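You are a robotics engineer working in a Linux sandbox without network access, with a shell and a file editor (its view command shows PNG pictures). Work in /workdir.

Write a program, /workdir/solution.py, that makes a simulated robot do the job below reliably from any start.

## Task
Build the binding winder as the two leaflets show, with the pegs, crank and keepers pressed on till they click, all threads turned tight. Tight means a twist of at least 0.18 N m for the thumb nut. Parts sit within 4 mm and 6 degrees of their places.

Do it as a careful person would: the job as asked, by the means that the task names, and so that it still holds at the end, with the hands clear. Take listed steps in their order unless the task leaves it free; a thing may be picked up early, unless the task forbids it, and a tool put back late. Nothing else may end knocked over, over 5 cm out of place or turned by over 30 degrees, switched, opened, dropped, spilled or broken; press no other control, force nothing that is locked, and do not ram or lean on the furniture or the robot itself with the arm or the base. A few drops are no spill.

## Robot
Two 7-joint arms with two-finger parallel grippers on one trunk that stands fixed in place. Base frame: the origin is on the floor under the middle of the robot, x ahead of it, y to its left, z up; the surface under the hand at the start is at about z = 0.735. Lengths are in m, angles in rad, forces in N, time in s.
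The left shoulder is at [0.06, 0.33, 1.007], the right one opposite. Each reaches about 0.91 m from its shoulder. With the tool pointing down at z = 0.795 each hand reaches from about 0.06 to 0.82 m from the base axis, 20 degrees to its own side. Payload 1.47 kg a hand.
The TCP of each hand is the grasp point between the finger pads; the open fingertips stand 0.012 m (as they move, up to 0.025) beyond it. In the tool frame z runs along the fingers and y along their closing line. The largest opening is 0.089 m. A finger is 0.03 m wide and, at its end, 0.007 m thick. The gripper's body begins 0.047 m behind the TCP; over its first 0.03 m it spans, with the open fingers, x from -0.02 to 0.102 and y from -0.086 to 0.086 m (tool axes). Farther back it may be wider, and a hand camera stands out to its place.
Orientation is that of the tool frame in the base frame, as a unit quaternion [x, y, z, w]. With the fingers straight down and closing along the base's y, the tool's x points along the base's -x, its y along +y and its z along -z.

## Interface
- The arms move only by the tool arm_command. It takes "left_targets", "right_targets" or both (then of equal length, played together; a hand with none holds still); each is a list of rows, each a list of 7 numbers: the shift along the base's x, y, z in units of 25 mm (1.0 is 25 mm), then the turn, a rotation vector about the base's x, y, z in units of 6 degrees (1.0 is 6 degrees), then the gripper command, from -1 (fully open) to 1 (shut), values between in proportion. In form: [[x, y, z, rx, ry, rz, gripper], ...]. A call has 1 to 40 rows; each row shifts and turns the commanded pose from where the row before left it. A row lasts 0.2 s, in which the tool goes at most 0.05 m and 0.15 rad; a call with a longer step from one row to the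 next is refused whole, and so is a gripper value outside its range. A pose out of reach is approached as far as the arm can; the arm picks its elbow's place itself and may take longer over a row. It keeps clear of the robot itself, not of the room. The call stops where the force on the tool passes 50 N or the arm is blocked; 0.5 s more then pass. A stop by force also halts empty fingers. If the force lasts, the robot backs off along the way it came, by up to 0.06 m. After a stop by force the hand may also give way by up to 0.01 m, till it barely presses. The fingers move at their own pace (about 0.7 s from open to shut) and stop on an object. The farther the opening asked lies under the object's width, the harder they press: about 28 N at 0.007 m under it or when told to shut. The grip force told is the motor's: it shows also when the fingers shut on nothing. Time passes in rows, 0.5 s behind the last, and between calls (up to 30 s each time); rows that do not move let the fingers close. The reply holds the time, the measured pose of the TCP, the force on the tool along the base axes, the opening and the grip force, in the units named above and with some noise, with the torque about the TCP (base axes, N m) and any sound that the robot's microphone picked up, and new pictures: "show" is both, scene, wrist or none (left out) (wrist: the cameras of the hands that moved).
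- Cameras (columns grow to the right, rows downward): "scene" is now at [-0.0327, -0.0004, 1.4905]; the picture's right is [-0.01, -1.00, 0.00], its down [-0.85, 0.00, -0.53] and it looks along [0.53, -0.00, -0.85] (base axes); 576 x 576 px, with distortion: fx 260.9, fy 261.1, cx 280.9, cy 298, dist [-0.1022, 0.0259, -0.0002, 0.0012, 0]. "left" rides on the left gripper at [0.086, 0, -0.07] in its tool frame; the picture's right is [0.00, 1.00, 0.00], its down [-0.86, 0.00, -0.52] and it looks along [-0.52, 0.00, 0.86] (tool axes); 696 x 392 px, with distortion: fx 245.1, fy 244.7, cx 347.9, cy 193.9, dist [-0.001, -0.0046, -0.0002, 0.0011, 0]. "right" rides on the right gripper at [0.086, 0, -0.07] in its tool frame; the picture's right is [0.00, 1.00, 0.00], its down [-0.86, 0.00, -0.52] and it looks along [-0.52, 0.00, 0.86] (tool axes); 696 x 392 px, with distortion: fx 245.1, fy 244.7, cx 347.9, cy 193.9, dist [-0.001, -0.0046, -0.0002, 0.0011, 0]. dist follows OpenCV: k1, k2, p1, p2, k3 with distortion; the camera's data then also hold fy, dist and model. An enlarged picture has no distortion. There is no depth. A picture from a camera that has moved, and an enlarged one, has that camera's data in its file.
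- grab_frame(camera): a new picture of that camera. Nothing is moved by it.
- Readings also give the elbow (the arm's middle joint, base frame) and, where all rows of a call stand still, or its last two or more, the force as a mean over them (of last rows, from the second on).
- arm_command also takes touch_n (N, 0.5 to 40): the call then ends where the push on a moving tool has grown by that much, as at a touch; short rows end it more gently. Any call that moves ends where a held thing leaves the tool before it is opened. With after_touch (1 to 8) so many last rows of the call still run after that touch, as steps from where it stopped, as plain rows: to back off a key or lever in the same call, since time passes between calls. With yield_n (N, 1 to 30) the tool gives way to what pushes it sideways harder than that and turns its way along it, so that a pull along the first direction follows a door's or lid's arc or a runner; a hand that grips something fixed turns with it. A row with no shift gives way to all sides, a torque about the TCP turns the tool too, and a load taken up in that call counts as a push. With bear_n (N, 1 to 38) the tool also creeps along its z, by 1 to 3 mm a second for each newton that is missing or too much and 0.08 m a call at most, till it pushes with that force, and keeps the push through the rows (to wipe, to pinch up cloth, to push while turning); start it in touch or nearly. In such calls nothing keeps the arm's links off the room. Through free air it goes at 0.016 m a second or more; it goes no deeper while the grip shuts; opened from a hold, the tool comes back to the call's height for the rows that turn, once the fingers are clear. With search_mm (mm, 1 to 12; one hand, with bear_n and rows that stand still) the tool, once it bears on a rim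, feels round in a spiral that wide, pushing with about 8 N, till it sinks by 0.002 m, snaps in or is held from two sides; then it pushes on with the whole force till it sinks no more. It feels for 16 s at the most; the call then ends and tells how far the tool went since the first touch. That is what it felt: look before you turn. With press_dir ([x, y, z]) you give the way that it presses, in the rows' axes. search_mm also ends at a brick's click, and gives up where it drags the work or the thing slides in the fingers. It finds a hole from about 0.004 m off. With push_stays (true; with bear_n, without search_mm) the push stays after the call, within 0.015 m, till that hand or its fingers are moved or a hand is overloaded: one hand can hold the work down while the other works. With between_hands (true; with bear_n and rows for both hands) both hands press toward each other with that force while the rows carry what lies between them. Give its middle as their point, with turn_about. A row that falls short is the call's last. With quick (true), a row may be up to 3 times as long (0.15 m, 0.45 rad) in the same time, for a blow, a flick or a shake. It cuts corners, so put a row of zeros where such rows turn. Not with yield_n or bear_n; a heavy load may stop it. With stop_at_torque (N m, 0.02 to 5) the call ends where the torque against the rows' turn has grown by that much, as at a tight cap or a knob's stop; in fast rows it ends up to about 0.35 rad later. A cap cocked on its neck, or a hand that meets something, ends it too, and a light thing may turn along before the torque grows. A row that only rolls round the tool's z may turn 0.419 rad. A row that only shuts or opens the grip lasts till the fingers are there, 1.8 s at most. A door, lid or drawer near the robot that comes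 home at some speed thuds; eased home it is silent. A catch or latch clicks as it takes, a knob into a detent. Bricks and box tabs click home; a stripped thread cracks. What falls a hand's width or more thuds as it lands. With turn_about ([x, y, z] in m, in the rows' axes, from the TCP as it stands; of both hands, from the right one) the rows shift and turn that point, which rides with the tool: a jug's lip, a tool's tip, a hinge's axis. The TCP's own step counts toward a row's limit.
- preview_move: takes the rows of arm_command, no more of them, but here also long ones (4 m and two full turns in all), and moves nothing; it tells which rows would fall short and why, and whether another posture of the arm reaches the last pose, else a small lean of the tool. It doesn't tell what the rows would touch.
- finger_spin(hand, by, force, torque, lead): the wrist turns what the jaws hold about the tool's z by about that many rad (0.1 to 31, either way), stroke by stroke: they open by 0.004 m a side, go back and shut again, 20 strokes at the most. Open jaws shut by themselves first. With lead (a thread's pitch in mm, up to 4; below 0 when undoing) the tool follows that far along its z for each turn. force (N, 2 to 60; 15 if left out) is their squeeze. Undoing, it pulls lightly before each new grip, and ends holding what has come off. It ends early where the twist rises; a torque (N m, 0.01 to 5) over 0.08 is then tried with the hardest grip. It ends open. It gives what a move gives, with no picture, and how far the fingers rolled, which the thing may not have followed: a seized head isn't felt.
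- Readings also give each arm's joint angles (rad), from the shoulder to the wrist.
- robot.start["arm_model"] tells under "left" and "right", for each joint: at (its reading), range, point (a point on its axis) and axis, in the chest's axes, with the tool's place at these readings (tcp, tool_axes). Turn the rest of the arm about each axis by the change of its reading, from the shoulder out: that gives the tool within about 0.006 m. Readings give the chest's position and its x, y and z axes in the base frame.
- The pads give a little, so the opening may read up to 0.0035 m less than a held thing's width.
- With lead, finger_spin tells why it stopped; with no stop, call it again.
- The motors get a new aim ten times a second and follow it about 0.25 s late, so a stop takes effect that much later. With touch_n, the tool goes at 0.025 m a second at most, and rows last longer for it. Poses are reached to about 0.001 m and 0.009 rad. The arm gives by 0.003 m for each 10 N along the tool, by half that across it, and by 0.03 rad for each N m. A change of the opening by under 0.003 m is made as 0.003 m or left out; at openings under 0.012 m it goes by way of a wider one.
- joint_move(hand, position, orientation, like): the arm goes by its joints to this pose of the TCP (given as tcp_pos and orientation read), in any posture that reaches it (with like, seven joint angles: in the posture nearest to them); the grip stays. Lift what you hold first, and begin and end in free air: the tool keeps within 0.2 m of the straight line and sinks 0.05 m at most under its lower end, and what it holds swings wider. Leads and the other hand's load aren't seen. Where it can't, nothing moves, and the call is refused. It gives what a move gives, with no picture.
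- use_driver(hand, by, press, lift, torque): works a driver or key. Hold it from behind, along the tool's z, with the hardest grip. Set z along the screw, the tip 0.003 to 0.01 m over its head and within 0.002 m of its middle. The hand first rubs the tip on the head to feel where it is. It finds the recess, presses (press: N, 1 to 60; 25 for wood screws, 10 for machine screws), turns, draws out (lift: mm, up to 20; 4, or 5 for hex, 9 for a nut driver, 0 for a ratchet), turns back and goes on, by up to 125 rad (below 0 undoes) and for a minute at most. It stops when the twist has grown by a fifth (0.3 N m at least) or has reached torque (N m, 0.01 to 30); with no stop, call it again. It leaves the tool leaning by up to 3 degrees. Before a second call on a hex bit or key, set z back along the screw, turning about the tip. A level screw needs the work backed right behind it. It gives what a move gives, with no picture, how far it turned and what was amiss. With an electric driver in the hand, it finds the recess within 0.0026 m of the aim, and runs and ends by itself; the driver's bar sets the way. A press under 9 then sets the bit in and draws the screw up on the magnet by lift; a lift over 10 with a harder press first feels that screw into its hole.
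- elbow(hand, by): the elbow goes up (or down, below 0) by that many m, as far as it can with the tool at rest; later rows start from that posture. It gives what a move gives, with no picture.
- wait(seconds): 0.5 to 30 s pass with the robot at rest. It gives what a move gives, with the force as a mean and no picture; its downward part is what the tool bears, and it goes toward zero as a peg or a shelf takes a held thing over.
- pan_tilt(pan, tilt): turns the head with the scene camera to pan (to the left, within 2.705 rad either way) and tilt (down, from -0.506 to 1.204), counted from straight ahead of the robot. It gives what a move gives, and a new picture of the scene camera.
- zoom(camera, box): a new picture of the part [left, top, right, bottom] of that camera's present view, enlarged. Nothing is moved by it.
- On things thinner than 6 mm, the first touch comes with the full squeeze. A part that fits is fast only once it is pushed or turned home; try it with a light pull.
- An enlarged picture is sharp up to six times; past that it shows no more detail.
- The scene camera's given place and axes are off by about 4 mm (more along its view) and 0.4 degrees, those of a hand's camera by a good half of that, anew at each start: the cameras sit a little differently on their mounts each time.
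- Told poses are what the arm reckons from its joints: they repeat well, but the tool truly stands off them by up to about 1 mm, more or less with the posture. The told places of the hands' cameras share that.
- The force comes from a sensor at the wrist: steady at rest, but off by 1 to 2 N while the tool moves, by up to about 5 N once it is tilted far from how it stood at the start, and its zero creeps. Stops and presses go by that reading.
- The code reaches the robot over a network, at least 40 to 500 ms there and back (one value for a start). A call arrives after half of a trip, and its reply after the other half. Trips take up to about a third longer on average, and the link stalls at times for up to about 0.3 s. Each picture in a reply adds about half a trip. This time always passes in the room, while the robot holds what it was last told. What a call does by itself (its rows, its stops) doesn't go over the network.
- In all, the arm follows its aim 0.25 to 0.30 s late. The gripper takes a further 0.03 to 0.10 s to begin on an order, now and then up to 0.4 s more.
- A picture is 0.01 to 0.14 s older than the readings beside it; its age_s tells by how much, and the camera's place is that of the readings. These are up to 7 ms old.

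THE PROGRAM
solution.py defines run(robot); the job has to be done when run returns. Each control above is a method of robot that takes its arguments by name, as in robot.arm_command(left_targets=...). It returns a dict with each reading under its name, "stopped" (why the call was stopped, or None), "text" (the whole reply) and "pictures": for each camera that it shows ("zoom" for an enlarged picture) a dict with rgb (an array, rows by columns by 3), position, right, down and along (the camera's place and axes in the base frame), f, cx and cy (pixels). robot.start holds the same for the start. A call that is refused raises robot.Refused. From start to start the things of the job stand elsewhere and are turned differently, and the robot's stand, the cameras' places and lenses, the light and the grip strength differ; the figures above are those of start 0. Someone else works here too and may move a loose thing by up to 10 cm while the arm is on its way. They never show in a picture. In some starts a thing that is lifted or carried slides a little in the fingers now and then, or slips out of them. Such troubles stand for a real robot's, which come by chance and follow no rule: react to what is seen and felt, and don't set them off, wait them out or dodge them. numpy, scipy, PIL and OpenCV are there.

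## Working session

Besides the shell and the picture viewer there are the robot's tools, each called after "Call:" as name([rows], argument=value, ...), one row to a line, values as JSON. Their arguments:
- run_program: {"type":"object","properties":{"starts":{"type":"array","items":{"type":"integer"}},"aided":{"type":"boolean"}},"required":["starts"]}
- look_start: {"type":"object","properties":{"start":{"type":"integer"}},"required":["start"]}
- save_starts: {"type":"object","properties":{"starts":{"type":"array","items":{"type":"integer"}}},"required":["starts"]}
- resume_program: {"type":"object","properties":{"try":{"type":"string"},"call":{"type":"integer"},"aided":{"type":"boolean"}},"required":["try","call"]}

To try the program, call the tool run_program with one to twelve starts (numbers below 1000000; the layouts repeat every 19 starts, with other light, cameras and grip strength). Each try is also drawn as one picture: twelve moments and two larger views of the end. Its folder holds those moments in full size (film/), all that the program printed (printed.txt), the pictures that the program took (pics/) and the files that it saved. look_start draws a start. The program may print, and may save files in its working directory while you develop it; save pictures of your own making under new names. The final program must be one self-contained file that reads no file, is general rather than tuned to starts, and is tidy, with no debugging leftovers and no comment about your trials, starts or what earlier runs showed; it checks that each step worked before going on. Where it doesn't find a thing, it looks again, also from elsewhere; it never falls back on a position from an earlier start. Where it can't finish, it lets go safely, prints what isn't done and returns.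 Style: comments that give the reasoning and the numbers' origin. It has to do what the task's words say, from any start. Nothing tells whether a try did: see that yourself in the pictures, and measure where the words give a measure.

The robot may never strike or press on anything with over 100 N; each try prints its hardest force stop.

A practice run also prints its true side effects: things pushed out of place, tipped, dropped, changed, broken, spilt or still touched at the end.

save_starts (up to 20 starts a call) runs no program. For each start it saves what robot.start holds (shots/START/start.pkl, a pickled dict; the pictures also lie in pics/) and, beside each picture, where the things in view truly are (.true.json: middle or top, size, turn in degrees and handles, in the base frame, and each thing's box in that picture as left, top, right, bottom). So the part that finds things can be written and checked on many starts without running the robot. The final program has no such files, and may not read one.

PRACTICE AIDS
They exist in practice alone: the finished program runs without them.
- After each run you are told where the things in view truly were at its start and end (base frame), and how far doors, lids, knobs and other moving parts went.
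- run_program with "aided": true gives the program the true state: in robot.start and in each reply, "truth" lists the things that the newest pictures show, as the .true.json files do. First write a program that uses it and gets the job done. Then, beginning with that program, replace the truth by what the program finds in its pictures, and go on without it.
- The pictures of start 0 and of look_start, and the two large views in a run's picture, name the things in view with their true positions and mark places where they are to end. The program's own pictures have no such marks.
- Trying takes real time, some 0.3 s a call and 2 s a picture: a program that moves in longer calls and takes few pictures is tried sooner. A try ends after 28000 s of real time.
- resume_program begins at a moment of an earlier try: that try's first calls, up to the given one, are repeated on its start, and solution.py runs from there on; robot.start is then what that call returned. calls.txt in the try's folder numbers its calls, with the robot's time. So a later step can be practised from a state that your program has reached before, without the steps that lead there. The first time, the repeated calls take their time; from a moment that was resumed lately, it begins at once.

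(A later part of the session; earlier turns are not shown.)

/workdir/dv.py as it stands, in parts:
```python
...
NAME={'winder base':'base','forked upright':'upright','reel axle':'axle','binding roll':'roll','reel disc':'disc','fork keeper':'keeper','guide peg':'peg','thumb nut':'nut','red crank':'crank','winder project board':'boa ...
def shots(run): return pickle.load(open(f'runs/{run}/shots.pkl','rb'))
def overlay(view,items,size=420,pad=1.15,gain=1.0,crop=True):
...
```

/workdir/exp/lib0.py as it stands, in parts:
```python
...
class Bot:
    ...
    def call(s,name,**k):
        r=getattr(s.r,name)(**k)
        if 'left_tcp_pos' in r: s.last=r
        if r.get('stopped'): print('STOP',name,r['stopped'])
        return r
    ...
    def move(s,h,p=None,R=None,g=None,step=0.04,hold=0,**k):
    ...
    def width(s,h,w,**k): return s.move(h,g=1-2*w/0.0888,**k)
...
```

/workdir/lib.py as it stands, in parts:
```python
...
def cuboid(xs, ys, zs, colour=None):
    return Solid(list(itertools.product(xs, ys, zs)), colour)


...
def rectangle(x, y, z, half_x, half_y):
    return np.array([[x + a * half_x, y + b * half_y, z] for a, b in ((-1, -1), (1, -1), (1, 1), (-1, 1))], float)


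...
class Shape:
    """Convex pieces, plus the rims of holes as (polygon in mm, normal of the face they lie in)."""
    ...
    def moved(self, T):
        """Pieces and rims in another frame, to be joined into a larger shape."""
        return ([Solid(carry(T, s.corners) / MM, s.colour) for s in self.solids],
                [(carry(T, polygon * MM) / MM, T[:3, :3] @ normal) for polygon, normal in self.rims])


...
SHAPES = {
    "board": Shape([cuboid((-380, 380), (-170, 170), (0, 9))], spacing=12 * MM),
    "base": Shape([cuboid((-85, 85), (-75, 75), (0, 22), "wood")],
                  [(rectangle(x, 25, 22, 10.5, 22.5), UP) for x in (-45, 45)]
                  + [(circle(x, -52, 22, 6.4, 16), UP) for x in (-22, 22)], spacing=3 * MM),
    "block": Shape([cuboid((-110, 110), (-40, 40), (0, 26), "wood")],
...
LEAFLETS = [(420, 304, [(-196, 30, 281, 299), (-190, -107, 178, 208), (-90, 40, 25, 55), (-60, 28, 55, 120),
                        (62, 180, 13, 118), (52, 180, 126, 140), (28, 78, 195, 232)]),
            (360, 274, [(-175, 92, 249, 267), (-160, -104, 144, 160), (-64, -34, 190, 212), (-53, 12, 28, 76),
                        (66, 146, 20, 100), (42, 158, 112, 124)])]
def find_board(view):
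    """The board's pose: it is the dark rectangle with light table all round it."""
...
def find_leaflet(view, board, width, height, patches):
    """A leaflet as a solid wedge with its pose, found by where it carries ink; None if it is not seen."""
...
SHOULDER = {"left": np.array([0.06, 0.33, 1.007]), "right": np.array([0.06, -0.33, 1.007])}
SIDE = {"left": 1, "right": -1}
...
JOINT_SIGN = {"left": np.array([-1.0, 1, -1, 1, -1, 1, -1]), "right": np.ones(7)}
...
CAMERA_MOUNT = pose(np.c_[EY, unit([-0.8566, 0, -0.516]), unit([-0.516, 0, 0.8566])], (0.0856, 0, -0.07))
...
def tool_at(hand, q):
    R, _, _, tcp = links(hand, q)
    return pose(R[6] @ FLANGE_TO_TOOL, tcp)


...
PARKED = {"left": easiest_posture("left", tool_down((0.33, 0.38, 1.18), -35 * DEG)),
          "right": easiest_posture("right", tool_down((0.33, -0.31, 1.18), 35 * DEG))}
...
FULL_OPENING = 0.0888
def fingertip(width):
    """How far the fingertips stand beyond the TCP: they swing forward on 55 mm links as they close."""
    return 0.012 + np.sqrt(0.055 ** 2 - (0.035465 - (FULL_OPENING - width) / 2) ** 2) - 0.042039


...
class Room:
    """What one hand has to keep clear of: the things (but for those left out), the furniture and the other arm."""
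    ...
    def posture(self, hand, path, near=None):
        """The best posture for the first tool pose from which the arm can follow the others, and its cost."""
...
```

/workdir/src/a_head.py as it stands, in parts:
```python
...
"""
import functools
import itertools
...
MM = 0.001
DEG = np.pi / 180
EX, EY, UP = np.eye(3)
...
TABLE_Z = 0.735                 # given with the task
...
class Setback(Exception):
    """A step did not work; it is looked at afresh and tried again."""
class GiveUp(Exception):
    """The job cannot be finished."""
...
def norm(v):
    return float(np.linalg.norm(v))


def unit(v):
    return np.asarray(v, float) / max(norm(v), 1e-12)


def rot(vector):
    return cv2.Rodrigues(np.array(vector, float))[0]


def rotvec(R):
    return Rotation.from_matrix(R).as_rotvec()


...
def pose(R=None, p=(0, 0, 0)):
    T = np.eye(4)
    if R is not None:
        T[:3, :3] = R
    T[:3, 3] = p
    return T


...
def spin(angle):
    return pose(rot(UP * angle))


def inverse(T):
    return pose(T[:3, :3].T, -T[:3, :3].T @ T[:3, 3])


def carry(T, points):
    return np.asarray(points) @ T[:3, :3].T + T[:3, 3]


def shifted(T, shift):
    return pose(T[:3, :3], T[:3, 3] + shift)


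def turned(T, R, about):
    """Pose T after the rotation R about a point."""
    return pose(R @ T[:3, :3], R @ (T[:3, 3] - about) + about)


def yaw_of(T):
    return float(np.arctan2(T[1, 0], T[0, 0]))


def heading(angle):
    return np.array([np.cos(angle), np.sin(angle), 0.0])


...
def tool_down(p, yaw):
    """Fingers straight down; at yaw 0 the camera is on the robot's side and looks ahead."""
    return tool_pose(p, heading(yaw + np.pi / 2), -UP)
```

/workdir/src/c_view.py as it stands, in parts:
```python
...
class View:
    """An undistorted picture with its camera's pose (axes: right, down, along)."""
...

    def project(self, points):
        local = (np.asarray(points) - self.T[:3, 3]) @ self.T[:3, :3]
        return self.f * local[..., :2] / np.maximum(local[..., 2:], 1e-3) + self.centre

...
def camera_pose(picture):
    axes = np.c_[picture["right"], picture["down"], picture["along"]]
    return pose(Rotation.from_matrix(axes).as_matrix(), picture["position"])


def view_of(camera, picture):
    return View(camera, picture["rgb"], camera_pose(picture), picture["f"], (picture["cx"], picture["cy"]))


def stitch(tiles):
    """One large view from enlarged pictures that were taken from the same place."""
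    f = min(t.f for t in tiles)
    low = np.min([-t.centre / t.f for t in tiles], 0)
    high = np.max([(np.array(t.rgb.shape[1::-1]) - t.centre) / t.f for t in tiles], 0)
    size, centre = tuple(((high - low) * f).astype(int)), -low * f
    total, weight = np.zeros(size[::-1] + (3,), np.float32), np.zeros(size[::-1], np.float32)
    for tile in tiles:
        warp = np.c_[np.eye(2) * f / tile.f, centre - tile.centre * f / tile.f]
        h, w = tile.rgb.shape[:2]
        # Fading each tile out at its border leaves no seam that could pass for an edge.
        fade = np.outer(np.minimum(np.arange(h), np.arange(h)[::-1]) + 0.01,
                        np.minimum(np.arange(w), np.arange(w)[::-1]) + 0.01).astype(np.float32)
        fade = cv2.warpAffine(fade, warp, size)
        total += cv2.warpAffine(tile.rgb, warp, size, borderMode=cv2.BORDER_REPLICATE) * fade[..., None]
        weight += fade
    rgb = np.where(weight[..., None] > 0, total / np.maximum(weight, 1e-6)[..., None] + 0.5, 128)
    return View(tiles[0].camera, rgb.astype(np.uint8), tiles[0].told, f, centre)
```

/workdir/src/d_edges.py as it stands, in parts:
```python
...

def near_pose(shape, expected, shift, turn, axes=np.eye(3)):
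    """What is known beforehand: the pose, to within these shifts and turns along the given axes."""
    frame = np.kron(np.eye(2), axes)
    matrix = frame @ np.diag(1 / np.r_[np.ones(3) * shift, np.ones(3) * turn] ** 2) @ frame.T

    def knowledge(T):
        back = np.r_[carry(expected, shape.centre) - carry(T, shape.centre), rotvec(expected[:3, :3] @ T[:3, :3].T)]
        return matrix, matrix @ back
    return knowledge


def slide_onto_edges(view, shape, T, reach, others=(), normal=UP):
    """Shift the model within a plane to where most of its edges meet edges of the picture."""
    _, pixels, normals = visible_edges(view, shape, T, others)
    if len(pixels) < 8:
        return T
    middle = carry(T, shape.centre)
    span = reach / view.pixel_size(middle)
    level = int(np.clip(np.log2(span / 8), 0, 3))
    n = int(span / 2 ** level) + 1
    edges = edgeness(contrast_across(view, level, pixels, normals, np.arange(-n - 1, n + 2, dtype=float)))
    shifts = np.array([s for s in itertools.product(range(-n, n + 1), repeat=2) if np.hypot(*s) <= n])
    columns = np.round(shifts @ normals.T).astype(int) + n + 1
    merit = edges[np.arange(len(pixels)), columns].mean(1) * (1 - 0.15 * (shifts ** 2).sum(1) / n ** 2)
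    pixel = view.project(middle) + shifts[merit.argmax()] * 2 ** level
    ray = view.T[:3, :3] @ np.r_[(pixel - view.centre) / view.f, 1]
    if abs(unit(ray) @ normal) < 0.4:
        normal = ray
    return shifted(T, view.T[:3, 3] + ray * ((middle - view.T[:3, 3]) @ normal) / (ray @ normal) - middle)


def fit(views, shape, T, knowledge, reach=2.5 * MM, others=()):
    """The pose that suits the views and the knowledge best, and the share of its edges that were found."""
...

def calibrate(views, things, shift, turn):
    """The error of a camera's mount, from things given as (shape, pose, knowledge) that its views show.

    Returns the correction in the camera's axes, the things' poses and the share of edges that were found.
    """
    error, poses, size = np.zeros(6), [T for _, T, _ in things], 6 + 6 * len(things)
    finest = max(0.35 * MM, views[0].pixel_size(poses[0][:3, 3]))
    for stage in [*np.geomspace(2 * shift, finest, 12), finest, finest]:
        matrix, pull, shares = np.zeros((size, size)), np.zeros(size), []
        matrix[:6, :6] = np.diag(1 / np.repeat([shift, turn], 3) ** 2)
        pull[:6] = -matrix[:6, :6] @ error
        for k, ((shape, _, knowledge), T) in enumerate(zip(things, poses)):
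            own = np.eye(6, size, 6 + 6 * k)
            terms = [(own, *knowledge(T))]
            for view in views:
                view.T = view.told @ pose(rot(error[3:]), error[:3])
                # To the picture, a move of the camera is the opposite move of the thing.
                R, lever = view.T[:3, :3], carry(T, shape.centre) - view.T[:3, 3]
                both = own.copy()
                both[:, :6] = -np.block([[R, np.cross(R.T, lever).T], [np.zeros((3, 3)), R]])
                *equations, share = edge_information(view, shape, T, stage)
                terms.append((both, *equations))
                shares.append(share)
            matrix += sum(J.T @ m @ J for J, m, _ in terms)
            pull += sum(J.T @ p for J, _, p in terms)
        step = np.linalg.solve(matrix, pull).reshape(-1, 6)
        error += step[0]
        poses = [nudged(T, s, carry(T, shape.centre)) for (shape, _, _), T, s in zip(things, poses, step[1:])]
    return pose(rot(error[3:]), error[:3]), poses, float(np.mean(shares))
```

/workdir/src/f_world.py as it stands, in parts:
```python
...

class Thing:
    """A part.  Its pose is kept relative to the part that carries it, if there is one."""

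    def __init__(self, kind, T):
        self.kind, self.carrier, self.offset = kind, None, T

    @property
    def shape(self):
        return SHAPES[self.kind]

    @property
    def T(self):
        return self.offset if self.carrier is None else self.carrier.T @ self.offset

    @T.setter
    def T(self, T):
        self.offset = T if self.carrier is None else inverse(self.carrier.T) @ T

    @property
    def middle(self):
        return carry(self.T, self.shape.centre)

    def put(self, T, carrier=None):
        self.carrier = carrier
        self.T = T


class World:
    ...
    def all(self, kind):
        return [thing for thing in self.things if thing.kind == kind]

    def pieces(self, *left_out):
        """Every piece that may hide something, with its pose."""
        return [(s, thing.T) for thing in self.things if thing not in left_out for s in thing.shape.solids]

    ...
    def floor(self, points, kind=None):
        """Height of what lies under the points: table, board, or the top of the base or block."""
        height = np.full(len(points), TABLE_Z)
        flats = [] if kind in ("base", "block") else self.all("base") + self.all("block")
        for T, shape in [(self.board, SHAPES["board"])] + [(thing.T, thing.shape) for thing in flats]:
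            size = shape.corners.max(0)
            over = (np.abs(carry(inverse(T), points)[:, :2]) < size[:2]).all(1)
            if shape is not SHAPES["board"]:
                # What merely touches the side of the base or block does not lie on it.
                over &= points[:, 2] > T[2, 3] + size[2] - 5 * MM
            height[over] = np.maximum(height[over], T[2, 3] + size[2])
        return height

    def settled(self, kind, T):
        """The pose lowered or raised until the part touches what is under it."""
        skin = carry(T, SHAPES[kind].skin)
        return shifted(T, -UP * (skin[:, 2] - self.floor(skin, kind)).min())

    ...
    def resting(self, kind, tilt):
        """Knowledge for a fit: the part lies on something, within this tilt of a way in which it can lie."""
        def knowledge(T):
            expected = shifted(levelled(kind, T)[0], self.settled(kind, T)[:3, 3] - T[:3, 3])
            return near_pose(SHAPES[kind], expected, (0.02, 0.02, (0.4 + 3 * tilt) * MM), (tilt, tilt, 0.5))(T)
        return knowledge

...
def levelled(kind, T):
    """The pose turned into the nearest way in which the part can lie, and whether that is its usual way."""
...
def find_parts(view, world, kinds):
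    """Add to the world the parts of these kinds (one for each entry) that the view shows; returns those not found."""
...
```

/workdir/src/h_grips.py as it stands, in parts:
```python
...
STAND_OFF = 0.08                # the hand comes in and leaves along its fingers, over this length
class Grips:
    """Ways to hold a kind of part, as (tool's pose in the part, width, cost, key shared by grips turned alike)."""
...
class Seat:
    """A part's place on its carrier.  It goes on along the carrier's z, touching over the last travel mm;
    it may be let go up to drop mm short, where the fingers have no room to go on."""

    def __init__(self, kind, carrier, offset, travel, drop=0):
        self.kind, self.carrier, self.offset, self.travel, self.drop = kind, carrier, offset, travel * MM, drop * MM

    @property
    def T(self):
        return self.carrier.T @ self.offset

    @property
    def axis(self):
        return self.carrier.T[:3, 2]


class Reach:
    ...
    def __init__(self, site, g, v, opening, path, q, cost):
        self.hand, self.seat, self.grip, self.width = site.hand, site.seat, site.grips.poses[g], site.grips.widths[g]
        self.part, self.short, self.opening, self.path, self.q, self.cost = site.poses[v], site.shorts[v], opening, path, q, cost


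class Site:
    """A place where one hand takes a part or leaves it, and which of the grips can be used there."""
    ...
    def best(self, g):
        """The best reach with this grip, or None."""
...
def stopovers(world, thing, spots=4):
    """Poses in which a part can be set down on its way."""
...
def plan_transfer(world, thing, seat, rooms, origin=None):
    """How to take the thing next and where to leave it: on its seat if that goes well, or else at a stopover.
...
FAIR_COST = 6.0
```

View /workdir/v/a.png

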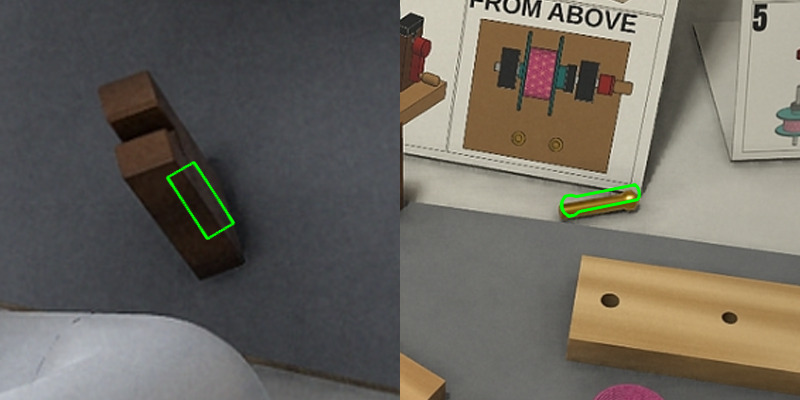

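```bash
cd /workdir; python3 - <<'EOF'
s=open('src/d_edges.py').read()
old=s[s.index("def near_pose"):s.index("def slide_onto_edges")]
new='''def near_pose(shape, expected, shift, turn, axes=np.eye(3), pivot=None):
    """What is known beforehand: the pose, to within these shifts of a pivot and turns along the given axes."""
    frame = np.kron(np.eye(2), axes)
    matrix = frame @ np.diag(1 / np.r_[np.ones(3) * shift, np.ones(3) * turn] ** 2) @ frame.T
    pivot = shape.centre if pivot is None else pivot

    def knowledge(T):
        back = np.r_[carry(expected, pivot) - carry(T, pivot), rotvec(expected[:3, :3] @ T[:3, :3].T)]
        lever = np.eye(6)
        lever[:3, 3:] = np.cross(np.eye(3), T[:3, :3] @ (pivot - shape.centre)).T
        return lever.T @ matrix @ lever, lever.T @ matrix @ back
    return knowledge


'''
s=s.replace(old,new)
s=s.replace('''def calibrate(views, things, shift, turn):
    """The error of a camera's mount, from things given as (shape, pose, knowledge) that its views show.
''','''def best_fit(fits):
    return max(fits, key=lambda fitted: fitted[1])


def calibrate(views, things, shift, turn, first=np.zeros(3)):
    """The error of a camera's mount, from things given as (shape, pose, knowledge) that its views show.
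''')
s=s.replace("error, poses, size = np.zeros(6), [T","error, poses, size = np.r_[first, 0, 0, 0], [T")
open('src/d_edges.py','w').write(s)
s=open('src/c_view.py').read()
s=s.replace('''    def project(self, points):''','''    def in_frame(self, T):
        """The same view, with places counted in the frame T."""
        view = View(self.camera, self.rgb, inverse(T) @ self.T, self.f, self.centre)
        view.screens = [(solid, inverse(T) @ S) for solid, S in self.screens]
        return view

    def project(self, points):''')
old=s[s.index("def view_of"):s.index("def stitch")]
s=s.replace(old,"")
open('src/c_view.py','w').write(s)
s=open('dv.py').read()
s=s.replace("def shots(run)","def view_of(camera,p): return View(camera,p['rgb'],camera_pose(p),p['f'],(p['cx'],p['cy']))\ndef shots(run)")
open('dv.py','w').write(s)
s=open('src/f_world.py').read()
s=s.replace('''    def put(self, T, carrier=None):''','''    @property
    def corners(self):
        return carry(self.T, self.shape.corners)

    def put(self, T, carrier=None):''')
s=s.replace('''    def pieces(self, *left_out):''','''    def loose(self):
        return [thing for thing in self.things if thing.carrier is None and thing.kind not in FLATS]

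    def pieces(self, *left_out):''')
s=s.replace('''flats = [] if kind in ("base", "block") else self.all("base") + self.all("block")''','''flats = [thing for thing in self.things if thing.kind in FLATS and kind not in FLATS]''')
s=s.replace('''class Thing:''','''FLATS = ("base", "block")       # these stay where they are, and the other parts go on them


class Thing:''')
open('src/f_world.py','w').write(s)
s=open('src/i_rig.py').read()
old=s[s.index("    def travel(self"):s.index("class Rig")]
new='''    def roll_rows(self, angle):
        """Rows that roll the tool about its z; these may turn 0.419 rad each."""
        count = int(np.ceil(abs(angle) / 0.405))
        return [self.row(turn=self.T[:3, 2] * angle / count)] * count

    def swing_through(self, stops):
        """Go by the joints from stop to stop; False if the arm takes another posture on the way."""
        for stop in stops:
            T = tool_at(self.name, stop)
            stopped = self.rig.call("joint_move", hand=self.name, position=T[:3, 3].tolist(), like=stop.tolist(),
                                    orientation=Rotation.from_matrix(T[:3, :3]).as_quat().tolist())["stopped"]
            if stopped:
                raise Setback(f"the {self.name} arm was stopped on its way: {stopped}")
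            if np.abs(self.q - stop).max() > 0.4:
                return False
        return True

    def is_at(self, q):
        return np.abs(self.q - q).max() < 0.2 and norm((tool_at(self.name, q) - self.T)[:3]) < 0.01

    def travel(self, goal, room):
        """Go to a posture.  The arm's own choice of elbow knows nothing of the room, so every stop is given."""
        for _ in range(5):
            stops = [] if self.is_at(goal) else find_route(room, self.name, self.q, goal, self.hull(), self.rig.chance)
            try:
                if stops is not None and self.swing_through(stops):
                    return
            except self.rig.robot.Refused:
                stops = None
            if stops is None:
                self.go(shifted(self.T, 0.03 * UP))
        raise Setback(f"no way was found for the {self.name} arm")


'''
s=s.replace(old,new)
open('src/i_rig.py','w').write(s)
EOF
cat > src/j_eyes.py <<'EOF'


# ---------------------------------------------------------------------------------------------
# Looking
# ---------------------------------------------------------------------------------------------

GOOD_SHARE = 0.5                # a right fit finds 70 to 90 % of a model's edges, a wrong one under half
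# Where the table can be, before the board is found; the last two points are the leaflets' tops.
TABLE_AT_FIRST = np.array([(x, y, TABLE_Z) for x in (0.15, 0.5, 0.85) for y in (-0.5, 0.1, 0.68)]
                          + [(0.92, y, 1.0) for y in (-0.5, 0.4)])
# Until the parts are found, the space that they may stand in is kept clear.
UNSEEN = Shape([cuboid((-500, 500), (-250, 300), (0, 150))], spacing=20 * MM)


class Lookout:
    """Keeps the picture of the world up to date, and moves the arms through it."""

    def __init__(self, robot):
        self.rig, self.world = Rig(robot), None
        self.hands = self.rig.hands
        self.stock = ["axle", "roll", "disc", "nut", "crank"] + ["peg", "upright", "keeper"] * 2     # not yet fitted
        self.all_found = False

    def room(self, hand, *left_out, care=1.0, parked=False):
        """The hand's surroundings, with the other arm where it is or, for planning, parked."""
        other = hand.other
        unseen = [] if self.all_found else [(UNSEEN, self.world.board)]
        return Room(self.world, [hand.load, *left_out], (other.name, PARKED[other.name] if parked else other.q, other.width),
                    unseen, care)

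    def park(self, hand):
        hand.travel(PARKED[hand.name], self.room(hand))

    def go_to(self, hand, q):
        self.park(hand.other)
        hand.travel(q, self.room(hand))

    def hover(self, hand, points, yaws):
        """Take the hand, fingers down, to one of the points; False if none is in reach."""
        candidates = [(0.5 * k, tool_down(p, yaw)) for k, p in enumerate(points) for yaw in yaws]
        stance = self.room(hand, parked=True).stance(hand.name, candidates, hand.width, 0)
        if stance:
            self.go_to(hand, stance[2])
            hand.command([hand.row()])
        return bool(stance)

    def overview(self):
        """The whole table in the head camera, with the arms out of the way."""
        for hand in self.hands.values():
            self.park(hand)
        return self.rig.survey("scene", TABLE_AT_FIRST, 3, 2)

    def furnish(self, view):
        """A new world with the board, the leaflets, the base and the block."""
        board = find_board(view)
        # A leaflet that is not made out is taken to fill all the room behind the board.
        leaflets = [find_leaflet(view, board, *leaflet) or (cuboid((-620, 620), (200, 500), (0, 270)), board)
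                    for leaflet in LEAFLETS]
        self.world = World(board, leaflets)
        if len(find_parts(view, self.world, FLATS)) < 2:
            raise Setback("the base or the rest block is not in view")
        return [self.world.all(kind)[0] for kind in FLATS]

    def turn_head(self, point):
        aim = point - self.rig.told("scene")[:3, 3]
        reply = self.rig.call("pan_tilt", pan=float(np.arctan2(aim[1], aim[0])),
                              tilt=float(np.clip(np.arctan2(-aim[2], np.hypot(*aim[:2])), 0, 1.2)))
        self.rig.lenses["scene"] = reply["pictures"]["scene"]

    def set_up(self):
        """Find the fixed things, and the errors of all three cameras."""
        for hand in self.hands.values():
            hand.swing_through(short_legs(hand.name, hand.q, PARKED[hand.name]))
        for aim in ((0.45, 0.05, TABLE_Z), (0.55, 0.15, TABLE_Z), (0.4, 0, TABLE_Z)):
            try:
                flats = self.furnish(self.rig.survey("scene", TABLE_AT_FIRST, 3, 2))
                for hand, flat in zip(self.hands.values(), flats):
                    self.calibrate_hand(hand, flat)
                return self.calibrate_head(flats)
            except Setback as setback:
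                print(f"Looking again: {setback}")
                self.turn_head(np.array(aim))
                for hand in self.hands.values() if self.world else ():
                    self.park(hand)
        raise GiveUp("the work place could not be made out")

    def calibrate_hand(self, hand, flat):
        """Three views of a flat part, with nothing but the last joint turned between them, give the camera's mount."""
        above = np.r_[flat.T[:2, 3], 0.96]
        inward = unit((SHOULDER[hand.name] - above) * (1, 1, 0))
        if not self.hover(hand, [above + inward * step for step in (0, 0.05, 0.1, 0.15)], np.arange(8) * np.pi / 4):
            raise Setback(f"the {flat.kind} is out of reach")
        self.find_again(hand, flat)
        views, sign = [], JOINT_SIGN[hand.name][6]
        for last_joint in (-2, 0, 2):
            hand.command(hand.roll_rows(sign * (last_joint - hand.q[6]) + 1e-3) + [hand.row()] * 2)
            views.append(self.rig.look(hand.name, flat.corners, 0.02))
        flat.T = slide_onto_edges(views[1], flat.shape, flat.T, 10 * MM)
        # The task gives the mounts' errors as a good half of 4 mm and 0.4 degrees.
        correction, (flat.T,), share = calibrate(
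            views, [(flat.shape, flat.T, self.world.resting(flat.kind, 0.005))], 2.5 * MM, 0.3 * DEG)
        if share < GOOD_SHARE:
            raise Setback(f"the {hand.name} camera's views of the {flat.kind} do not agree")
        self.rig.corrections[hand.name] = correction

    def calibrate_head(self, measured):
        """The head camera's error, from where it shows the parts that the hands' cameras have measured."""
        view = self.overview()
        pairs = [(flat, seen.T) for flat, seen in zip(measured, self.furnish(view)) if norm(flat.middle - seen.middle) < 0.025]
        if pairs:
            shift = np.mean([(flat.T - T)[:3, 3] for flat, T in pairs], 0)
            board = shifted(self.world.board, shift * (1, 1, 0))
            things = [(flat.shape, flat.T, near_pose(flat.shape, flat.T, MM, 0.005)) for flat, _ in pairs]
            things.append((SHAPES["board"], board, near_pose(SHAPES["board"], board, (0.01, 0.01, MM), (0.002, 0.002, 0.02))))
            self.rig.corrections["scene"] = calibrate([view], things, 5 * MM, 0.4 * DEG, shift @ view.told[:3, :3])[0]
            view.T = view.told @ self.rig.corrections["scene"]
            self.furnish(view)
        self.take_stock(view)

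    def vantages(self, first):
        """Views of the table: the given one, and then the hands' from above and from both sides."""
        yield first
        for yaw, across, hand in itertools.product((0, np.pi), (0.3, 0.05), self.hands.values()):
            middle = carry(self.world.board, (-SIDE[hand.name] * across, 0, 0))
            above = [np.r_[middle[0] + (0.08 if yaw else 0) - back, middle[1], 1.05] for back in (0, 0.07, 0.14)]
            if not hand.load and self.hover(hand, above, [yaw + turn for turn in (-0.5, 0, 0.5)]):
                yield self.rig.survey(hand.name, middle + rectangle(0, 0, 0, 0.3, 0.25), 2, 2)

    def take_stock(self, view=None):
        """Find all the parts that lie about, afresh."""
        view = view or self.overview()
        for thing in self.world.loose():
            self.world.things.remove(thing)
        flats = [thing for thing in self.world.things if thing.kind in FLATS]
        missing, self.all_found = list(self.stock), False
        for thing in self.world.things:
            if thing.carrier in self.hands.values() or (thing.kind == "reel" and "reel" in missing):
                missing.remove(thing.kind)
        for view in self.vantages(view):
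            flats = [flat for flat in flats if not self.refind(view, flat)]
            for thing in find_parts(view, self.world, missing):
                missing.remove(thing.kind)
            if not missing and not flats:
                break
        self.all_found = True
        if flats:
            raise GiveUp(f"the {flats[0].kind} is no longer to be seen")

    def refind(self, view, thing):
        """Look for a loose thing anywhere in the view, and correct its pose; False if it is not there."""
        self.world.things.remove(thing)
        found = find_parts(view, self.world, [thing.kind], thing.T)
        for again in found:
            self.world.things.remove(again)
            thing.T = nearest_twin(thing.kind, again.T, thing.T)
        self.world.things.append(thing)
        return bool(found)

    def find_again(self, hand, thing):
        """Look at a loose thing with the hand's camera, and all round its place if it has been moved."""
        if self.refind(self.rig.look(hand.name, thing.corners, 0.025), thing):
            return
        around = thing.middle + rectangle(0, 0, 0, 0.14, 0.14)
        if not (self.refind(self.rig.survey(hand.name, around, 2, 2), thing)
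                and self.refind(self.rig.look(hand.name, thing.corners, 0.025), thing)):
            raise Setback(f"the {thing.kind} is not where it was")

    def measure_flat(self, views, flat):
        """Measure the base or the block, which may have been pushed a little."""
        others, knowledge = self.world.pieces(flat), self.world.resting(flat.kind, 0.005)
        starts = flat.T, slide_onto_edges(views[0], flat.shape, flat.T, 12 * MM, others)
        T, share = best_fit(fit(views, flat.shape, start, knowledge, 4 * MM, others) for start in starts)
        if share < GOOD_SHARE:
            raise Setback(f"the {flat.kind} is not where it was")
        flat.T = T

    def measure_standing(self, views, thing, seat, rise=0.0):
        """Measure a part that stands in its seat, or up to rise above it, and may lean.  False if it is not there."""
        shape, others = thing.shape, self.world.pieces(thing)
        lean = LEANS.get(thing.kind, 1.5 * DEG)
        home = nearest_twin(thing.kind, seat.T, thing.T)
        spins = np.arange(24) * 15 * DEG if thing.kind in ("reel", "crank") and seat.axis @ home[:3, 2] > 0.9 else [0]
        knowledge = lambda T: near_pose(shape, T, (MM, MM, 0.7 * MM + rise), (lean, lean, 0.3), seat.carrier.T[:3, :3], np.zeros(3))
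        fits = [fit(views, shape, thing.T, knowledge(home @ spin(yaw_of(inverse(home) @ thing.T))), 3 * MM, others)]
        for start in [home @ spin(a) for a in spins] + [shifted(home, seat.axis * rise * share) for share in (0.5, 1) if rise]:
            fits.append(fit(views, shape, start, knowledge(start), 3 * MM, others))
        upright = home @ spin(yaw_of(inverse(home) @ best_fit(fits)[0]))
        for way in range(0, 360 if lean > 2 * DEG else 0, 60):
            start = turned(upright, rot(heading(way * DEG) * lean), upright[:3, 3])
            fits.append(fit(views, shape, start, knowledge(upright), 3 * MM, others))
        T, share = best_fit(fits)
        if share > GOOD_SHARE:
            thing.T = T
        return share > GOOD_SHARE

    def view_load(self, hand):
        return self.rig.look(hand.name, hand.load.corners, 0.012, hand.load).in_frame(hand.T)

    def measure_load(self, views, hand):
        """Measure how the part sits in the fingers.  It may have slid or turned between the pads, but not off them."""
        thing, shape, held = hand.load, hand.load.shape, hand.load.offset
        pads = UP * (fingertip(hand.width) - 8 * MM)
        pivot = carry(inverse(held), pads)
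        T, share = fit(views, shape, held, near_pose(shape, held, (MM, 0.5 * MM, MM), (0.015, 0.04, 0.015), pivot=pivot), 2 * MM)
        loosely = near_pose(shape, held, (6 * MM, 0.5 * MM, 6 * MM), (0.03, 0.3, 0.03), pivot=pivot)
        starts = [turned(held, rot(EY * a * DEG), pads) for a in (0, -7, 7, -16, 16, -28, 28)]
        starts += [slide_onto_edges(views[0], shape, start, 12 * MM) for start in starts]
        slid, slid_share = best_fit(fit(views, shape, start, loosely, 4 * MM) for start in starts)
        if slid_share > share + 0.03:
            T, share = slid, slid_share
        if share < 0.8 * GOOD_SHARE:
            raise Setback(f"the {thing.kind} cannot be made out in the fingers")
        thing.offset = T


# How far a part leans as a rule: the axle has a millimetre of play all round in the block's 22 mm deep hole.
LEANS = dict.fromkeys(("axle", "axle+roll", "axle+disc", "axle+nut", "reel"), 4.5 * DEG)
EOF
cat > src/k_hands.py <<'EOF'


# ---------------------------------------------------------------------------------------------
# Handling
# ---------------------------------------------------------------------------------------------

PRESSED = {"peg": 63, "crank": 17, "keeper": 20}    # parts that click home, and the height (mm) of their tops


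class Handler(Lookout):
    """Takes parts, and puts them down or on."""

    def __init__(self, robot):
        super().__init__(robot)
        self.seats = {}         # for each part that stands in a seat, that seat
        self.held_width = 0

    def check_load(self, hand):
        if abs(hand.width - self.held_width) > 4 * MM:
            raise Setback(f"the {hand.load.kind} has slipped")

    def held_grip(self, hand):
        return Grips(hand.load.kind, [(inverse(hand.load.offset), self.held_width, 0, 0)], proven=True)

    def measure_stand(self, views, thing):
        """Measure a thing and what it stands in."""
        if thing.carrier is None:
            return self.measure_flat(views, thing)
        self.measure_stand(views, thing.carrier)
        if not self.measure_standing(views, thing, self.seats[thing]):
            raise Setback(f"the {thing.kind} is not in its place")

    def views_of(self, hand, thing):
        """One view of the thing, and one of each thing under it."""
        return ([] if thing.carrier is None else self.views_of(hand, thing.carrier)) + [
            self.rig.look(hand.name, thing.corners, 0.012)]

    def plan(self, things, seat):
        """The best next transfer of any of these things, as (thing, reach to take, reach to leave)."""
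        for care in (1, 0.4, 0):
            plans = []
            for thing in things:
                rooms = {name: self.room(hand, thing, care=care, parked=True) for name, hand in self.hands.items()}
                plan = plan_transfer(self.world, thing, seat, rooms, self.seats.get(thing))
                if plan:
                    plans.append((plan[0] + FAIR_COST * (plan[2].seat is None), thing, *plan[1:]))
            if plans:
                return min(plans, key=lambda plan: plan[0])[1:]
        raise Setback(f"no hand gets at the {seat.kind}")

    def take(self, thing, reach):
        """Pick a thing up.  False if it turns out to lie so that the planned grip will not do."""
        hand = self.hands[reach.hand]
        self.go_to(hand, reach.q)
        hand.command([hand.row(opening=reach.opening)] * 2)
        planned = thing.T
        if thing.carrier:
            self.measure_stand(self.views_of(hand, thing), thing)
        else:
            self.find_again(hand, thing)
        grip = Grips(thing.kind, [(reach.grip, reach.width, 0, 0)], proven=True)
        site = Site(self.room(hand, thing, care=reach.care / 2), hand.name, grip, thing.T, True, reach.seat, hand.q)
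        reach = distance(thing.kind, thing.T, planned) < 0.02 and site.best(0)
        if not reach or not hand.is_near(reach.path[0]):
            return False
        _, T, lifted = reach.path
        hand.asked = reach.opening
        hand.go(reach.path[0])
        hand.settle(shifted(T, -0.045 * T[:3, 2]))
        hand.move(shifted(T, -4 * MM * T[:3, 2]), 5 * MM, touch_n=6)
        if norm((hand.T - T)[:3, 3]) > 7 * MM:
            raise Setback(f"the fingers met something short of the {thing.kind}")
        hand.move(T, 1.5 * MM, touch_n=4)
        hand.set_opening(0)
        # The pads give, so a held part reads up to 3.5 mm less than its width.
        if not -4 * MM < hand.width - reach.width < 2.5 * MM:
            raise Setback(f"the fingers did not close on the {thing.kind} as meant")
        thing.put(reach.part, hand)
        self.seats.pop(thing, None)
        hand.load, self.held_width = thing, hand.width
        hand.go(shifted(hand.T, (lifted - T)[:3, 3]), 12 * MM)
        self.check_load(hand)
        return True

    def release(self, hand, reach, carrier=None):
        """Open, and leave along the fingers."""
        thing, hand.load = hand.load, None
        thing.put(thing.T, carrier)
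        hand.command([hand.row(opening=reach.opening)] * 2)
        hand.go(shifted(hand.T, -0.02 * hand.T[:3, 2]), 7 * MM)
        hand.go(shifted(hand.T, (0.02 - STAND_OFF) * hand.T[:3, 2]), rest=1)

    def reach_for(self, hand, T, seat=None, near=False):
        """How the hand brings what it holds to a pose, in the grip that it now has."""
        for care in (0.6, 0):
            room = self.room(hand, care=care, parked=True)
            reach = Site(room, hand.name, self.held_grip(hand), T, False, seat, hand.q if near else None).best(0)
            if reach and (not near or hand.is_near(reach.path[0])):
                return reach
        return None

    def set_down(self, hand, T=None):
        """Lay what the hand holds on the board: at T, or else wherever that goes best."""
        thing = hand.load
        reach = T is not None and self.reach_for(hand, T)
        if not reach:
            reaches = filter(None, (self.reach_for(hand, T) for T in stopovers(self.world, thing, 6)))
            reach = min(reaches, key=lambda reach: reach.cost, default=None)
        if not reach:
            raise Setback(f"there is no place to put the {thing.kind} down")
        self.go_to(hand, reach.q)
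        hand.command([hand.row()])
        self.check_load(hand)
        with contextlib.suppress(Setback):
            self.measure_load([self.view_load(hand)], hand)
        reach = self.reach_for(hand, reach.part, near=True) or reach
        hand.go(reach.path[0])
        hand.go(shifted(reach.path[1], 0.015 * UP), 15 * MM)
        hand.move(shifted(reach.path[1], -2 * MM * UP), 1.5 * MM, touch_n=3)
        self.release(hand, reach)
        thing.T = self.world.settled(thing.kind, levelled(thing.kind, thing.T)[0])

    def sight(self, hand, seat, reach):
        """Measure the held part and its seat in the same pictures, from two places that show past the part."""
        hover = reach.path[0]
        outward = unit((carry(hover, CAMERA_MOUNT[:3, 3]) - reach.part[:3, 3]) * (1, 1, 0))
        entry = carry(seat.T, SHAPES[seat.kind].centre * (0, 0, 0)) + seat.axis * seat.travel
        stand, load = [], []
        for side in (-1, 1):
            hand.go(shifted(hover, 0.02 * UP - 0.025 * outward + side * 0.035 * np.cross(UP, outward)), rest=1)
            self.check_load(hand)
            stand += self.views_of(hand, seat.carrier) + [self.rig.look(hand.name, entry[None], 0.03)]
            load.append(self.view_load(hand))
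        self.measure_load(load, hand)
        self.measure_stand(stand, seat.carrier)

    def lower(self, hand, home, axis, travel):
        """Go down to home, slowly where the part enters and where it comes to rest.  Returns what is left of the way."""
        left = (hand.T - home)[:3, 3] @ axis
        steps = []
        while left > -1.5 * MM:
            steps.append(1.2 * MM if left < 8 * MM or travel - 4 * MM < left < travel + 8 * MM else 5 * MM)
            left -= steps[-1]
        hand.command([hand.row(-axis * step) for step in steps[:40]], touch_n=4)
        return (hand.T - home)[:3, 3] @ axis

    def insert(self, hand, seat, reach):
        """Put the held part on its seat and let go."""
        thing = hand.load
        self.go_to(hand, reach.q)
        self.sight(hand, seat, reach)
        reach = self.reach_for(hand, seat.T, seat, near=True)
        if not reach:
            raise Setback(f"the {thing.kind} cannot be put on as it is held")
        home, axis, travel = reach.path[1], seat.axis, seat.travel - reach.short
        hand.go(reach.path[0])
        hand.settle(shifted(home, axis * (travel + 5 * MM)))
        left = self.lower(hand, home, axis, travel)
        if left > travel - 3 * MM:
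            hand.bear(10, -axis, 2, search_mm=4)
            left = (hand.T - home)[:3, 3] @ axis
            if 2 * MM < left < travel - 2 * MM:
                left = self.lower(hand, home, axis, travel)
        if 1.5 * MM < left < travel - 2 * MM:
            hand.bear(12, -axis, 5)
            left = (hand.T - home)[:3, 3] @ axis
        self.check_load(hand)
        if left > (travel - 3 * MM if thing.kind in PRESSED else 2.5 * MM):
            hand.go(shifted(hand.T, axis * (travel + 0.02 - left)), 8 * MM)
            raise Setback(f"the {thing.kind} stuck {left / MM:.0f} mm short of its place")
        self.release(hand, reach, seat.carrier)
        self.seats[thing] = seat
        if not self.measure_standing(self.views_of(hand, thing)[-1:], thing, seat, seat.travel / 2):
            thing.put(thing.T)
            del self.seats[thing]
            raise Setback(f"the {thing.kind} did not stay in its place")

    def bring(self, seat):
        """Get a part of the seat's kind onto the seat, by way of stopovers if need be."""
        setbacks = 0
        for _ in range(16):
            try:
                hand = next((hand for hand in self.hands.values() if hand.load), None)
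                if hand is None:
                    things = [thing for thing in self.world.all(seat.kind) if thing.carrier is None or thing.kind == "reel"]
                    if not things:
                        raise Setback(f"no {seat.kind} is to be seen")
                    thing, take, leave = self.plan(things, seat)
                    if not self.take(thing, take):
                        continue
                    hand = self.hands[take.hand]
                    if not leave.seat:
                        self.set_down(hand, leave.part)
                        continue
                # A grip that has failed twice is given up for a new one.
                thing, reach = hand.load, self.reach_for(hand, seat.T, seat)
                if not reach or setbacks % 3 == 2:
                    self.set_down(hand)
                    setbacks += bool(reach)
                    continue
                self.insert(hand, seat, reach)
                self.stock.remove(seat.kind)
                return thing
            except Setback as setback:
                print(f"Trying again: {setback}")
                setbacks += 1
                if setbacks > 7:
                    break
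                self.recover()
        raise GiveUp(f"the {seat.kind} could not be put in its place")

    def back_off(self):
        """Bring both hands up from the work; an empty one opens and leaves along its fingers."""
        for hand in self.hands.values():
            if hand.load and abs(hand.width - self.held_width) > 4 * MM and hand.width < 4 * MM:
                hand.load.put(hand.load.T)
                hand.load = None
            if hand.load:
                self.held_width = hand.width
                hand.move(shifted(hand.T, 0.04 * UP), 10 * MM)
            elif hand.T[2, 3] < 0.95:
                if hand.asked < hand.width - 3 * MM:
                    hand.set_opening(min(hand.width + 10 * MM, FULL_OPENING))
                hand.move(shifted(hand.T, -0.06 * hand.T[:3, 2]), 10 * MM)

    def recover(self):
        for _ in range(3):
            with contextlib.suppress(Setback):
                self.back_off()
                return self.take_stock()
        raise GiveUp("the arms cannot get clear of the work")

    def press(self, thing):
        """Push a part home with the shut fingertips.  True once it has clicked."""
        seat, top = self.seats[thing], UP * PRESSED[thing.kind] * MM
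        leans = [(0, np.eye(3))] + [(a / 8, rot(heading(way) * a * DEG)) for a in (10, 20) for way in np.arange(4) * np.pi / 2]
        tip = carry(thing.T, top) + 6 * MM * UP
        candidates = [(cost, turned(tool_down(tip + UP * fingertip(0), yaw * DEG), lean, tip))
                      for cost, lean in leans for yaw in range(0, 360, 30)]
        stances = [(stance[0] + hand.is_at(PARKED[name]), name, *stance[1:]) for name, hand in self.hands.items()
                   for stance in [self.room(hand, parked=True).stance(name, candidates, 0, 0.05)] if stance]
        if not stances:
            raise Setback(f"no hand gets at the {thing.kind} to press it")
        _, name, T, q = min(stances, key=lambda stance: stance[0])
        hand = self.hands[name]
        hand.set_opening(0)
        self.go_to(hand, q)
        hand.command([hand.row()])
        self.measure_stand(self.views_of(hand, seat.carrier), seat.carrier)
        if not self.measure_standing(self.views_of(hand, thing)[-1:], thing, seat, seat.travel / 2):
            raise Setback(f"the {thing.kind} is not in its place")
        T = shifted(T, carry(thing.T, top) + 6 * MM * UP - tip)
        hand.settle(T)
        hand.move(shifted(T, -seat.axis * 12 * MM), 1.5 * MM, touch_n=4)
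        clicks = self.rig.clicks
        for force in (18, 28, 38):
            if self.rig.clicks == clicks:
                hand.bear(force, -seat.axis, 6)
        hand.go(shifted(T, -0.05 * T[:3, 2]), 12 * MM, rest=1)
        self.measure_standing(self.views_of(hand, thing)[-1:], thing, seat, seat.travel / 2)
        return self.rig.clicks > clicks
EOF
python3 - <<'EOF'
s=open('/workdir/src/i_rig.py').read()
s=s.replace('''    def travel(self''','''    def is_near(self, T):
        """Whether a short straight move gets to the pose."""
        way = inverse(self.T) @ T
        return norm(way[:3, 3]) < 0.1 and norm(rotvec(way[:3, :3])) < 35 * DEG

    def travel(self''')
open('/workdir/src/i_rig.py','w').write(s)
s=open('/workdir/src/h_grips.py').read()
s=s.replace('''        self.part, self.short, self.opening, self.path, self.q, self.cost = site.poses[v], site.shorts[v], opening, path, q, cost
''','''        self.part, self.short, self.care = site.poses[v], site.shorts[v], site.room.care
        self.opening, self.path, self.q, self.cost = opening, path, q, cost
''')
open('/workdir/src/h_grips.py','w').write(s)
s=open('/workdir/src/a_head.py').read()
s=s.replace("import functools","import contextlib\nimport functools")
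open('/workdir/src/a_head.py','w').write(s)
EOF
```

```text
(no output)
```

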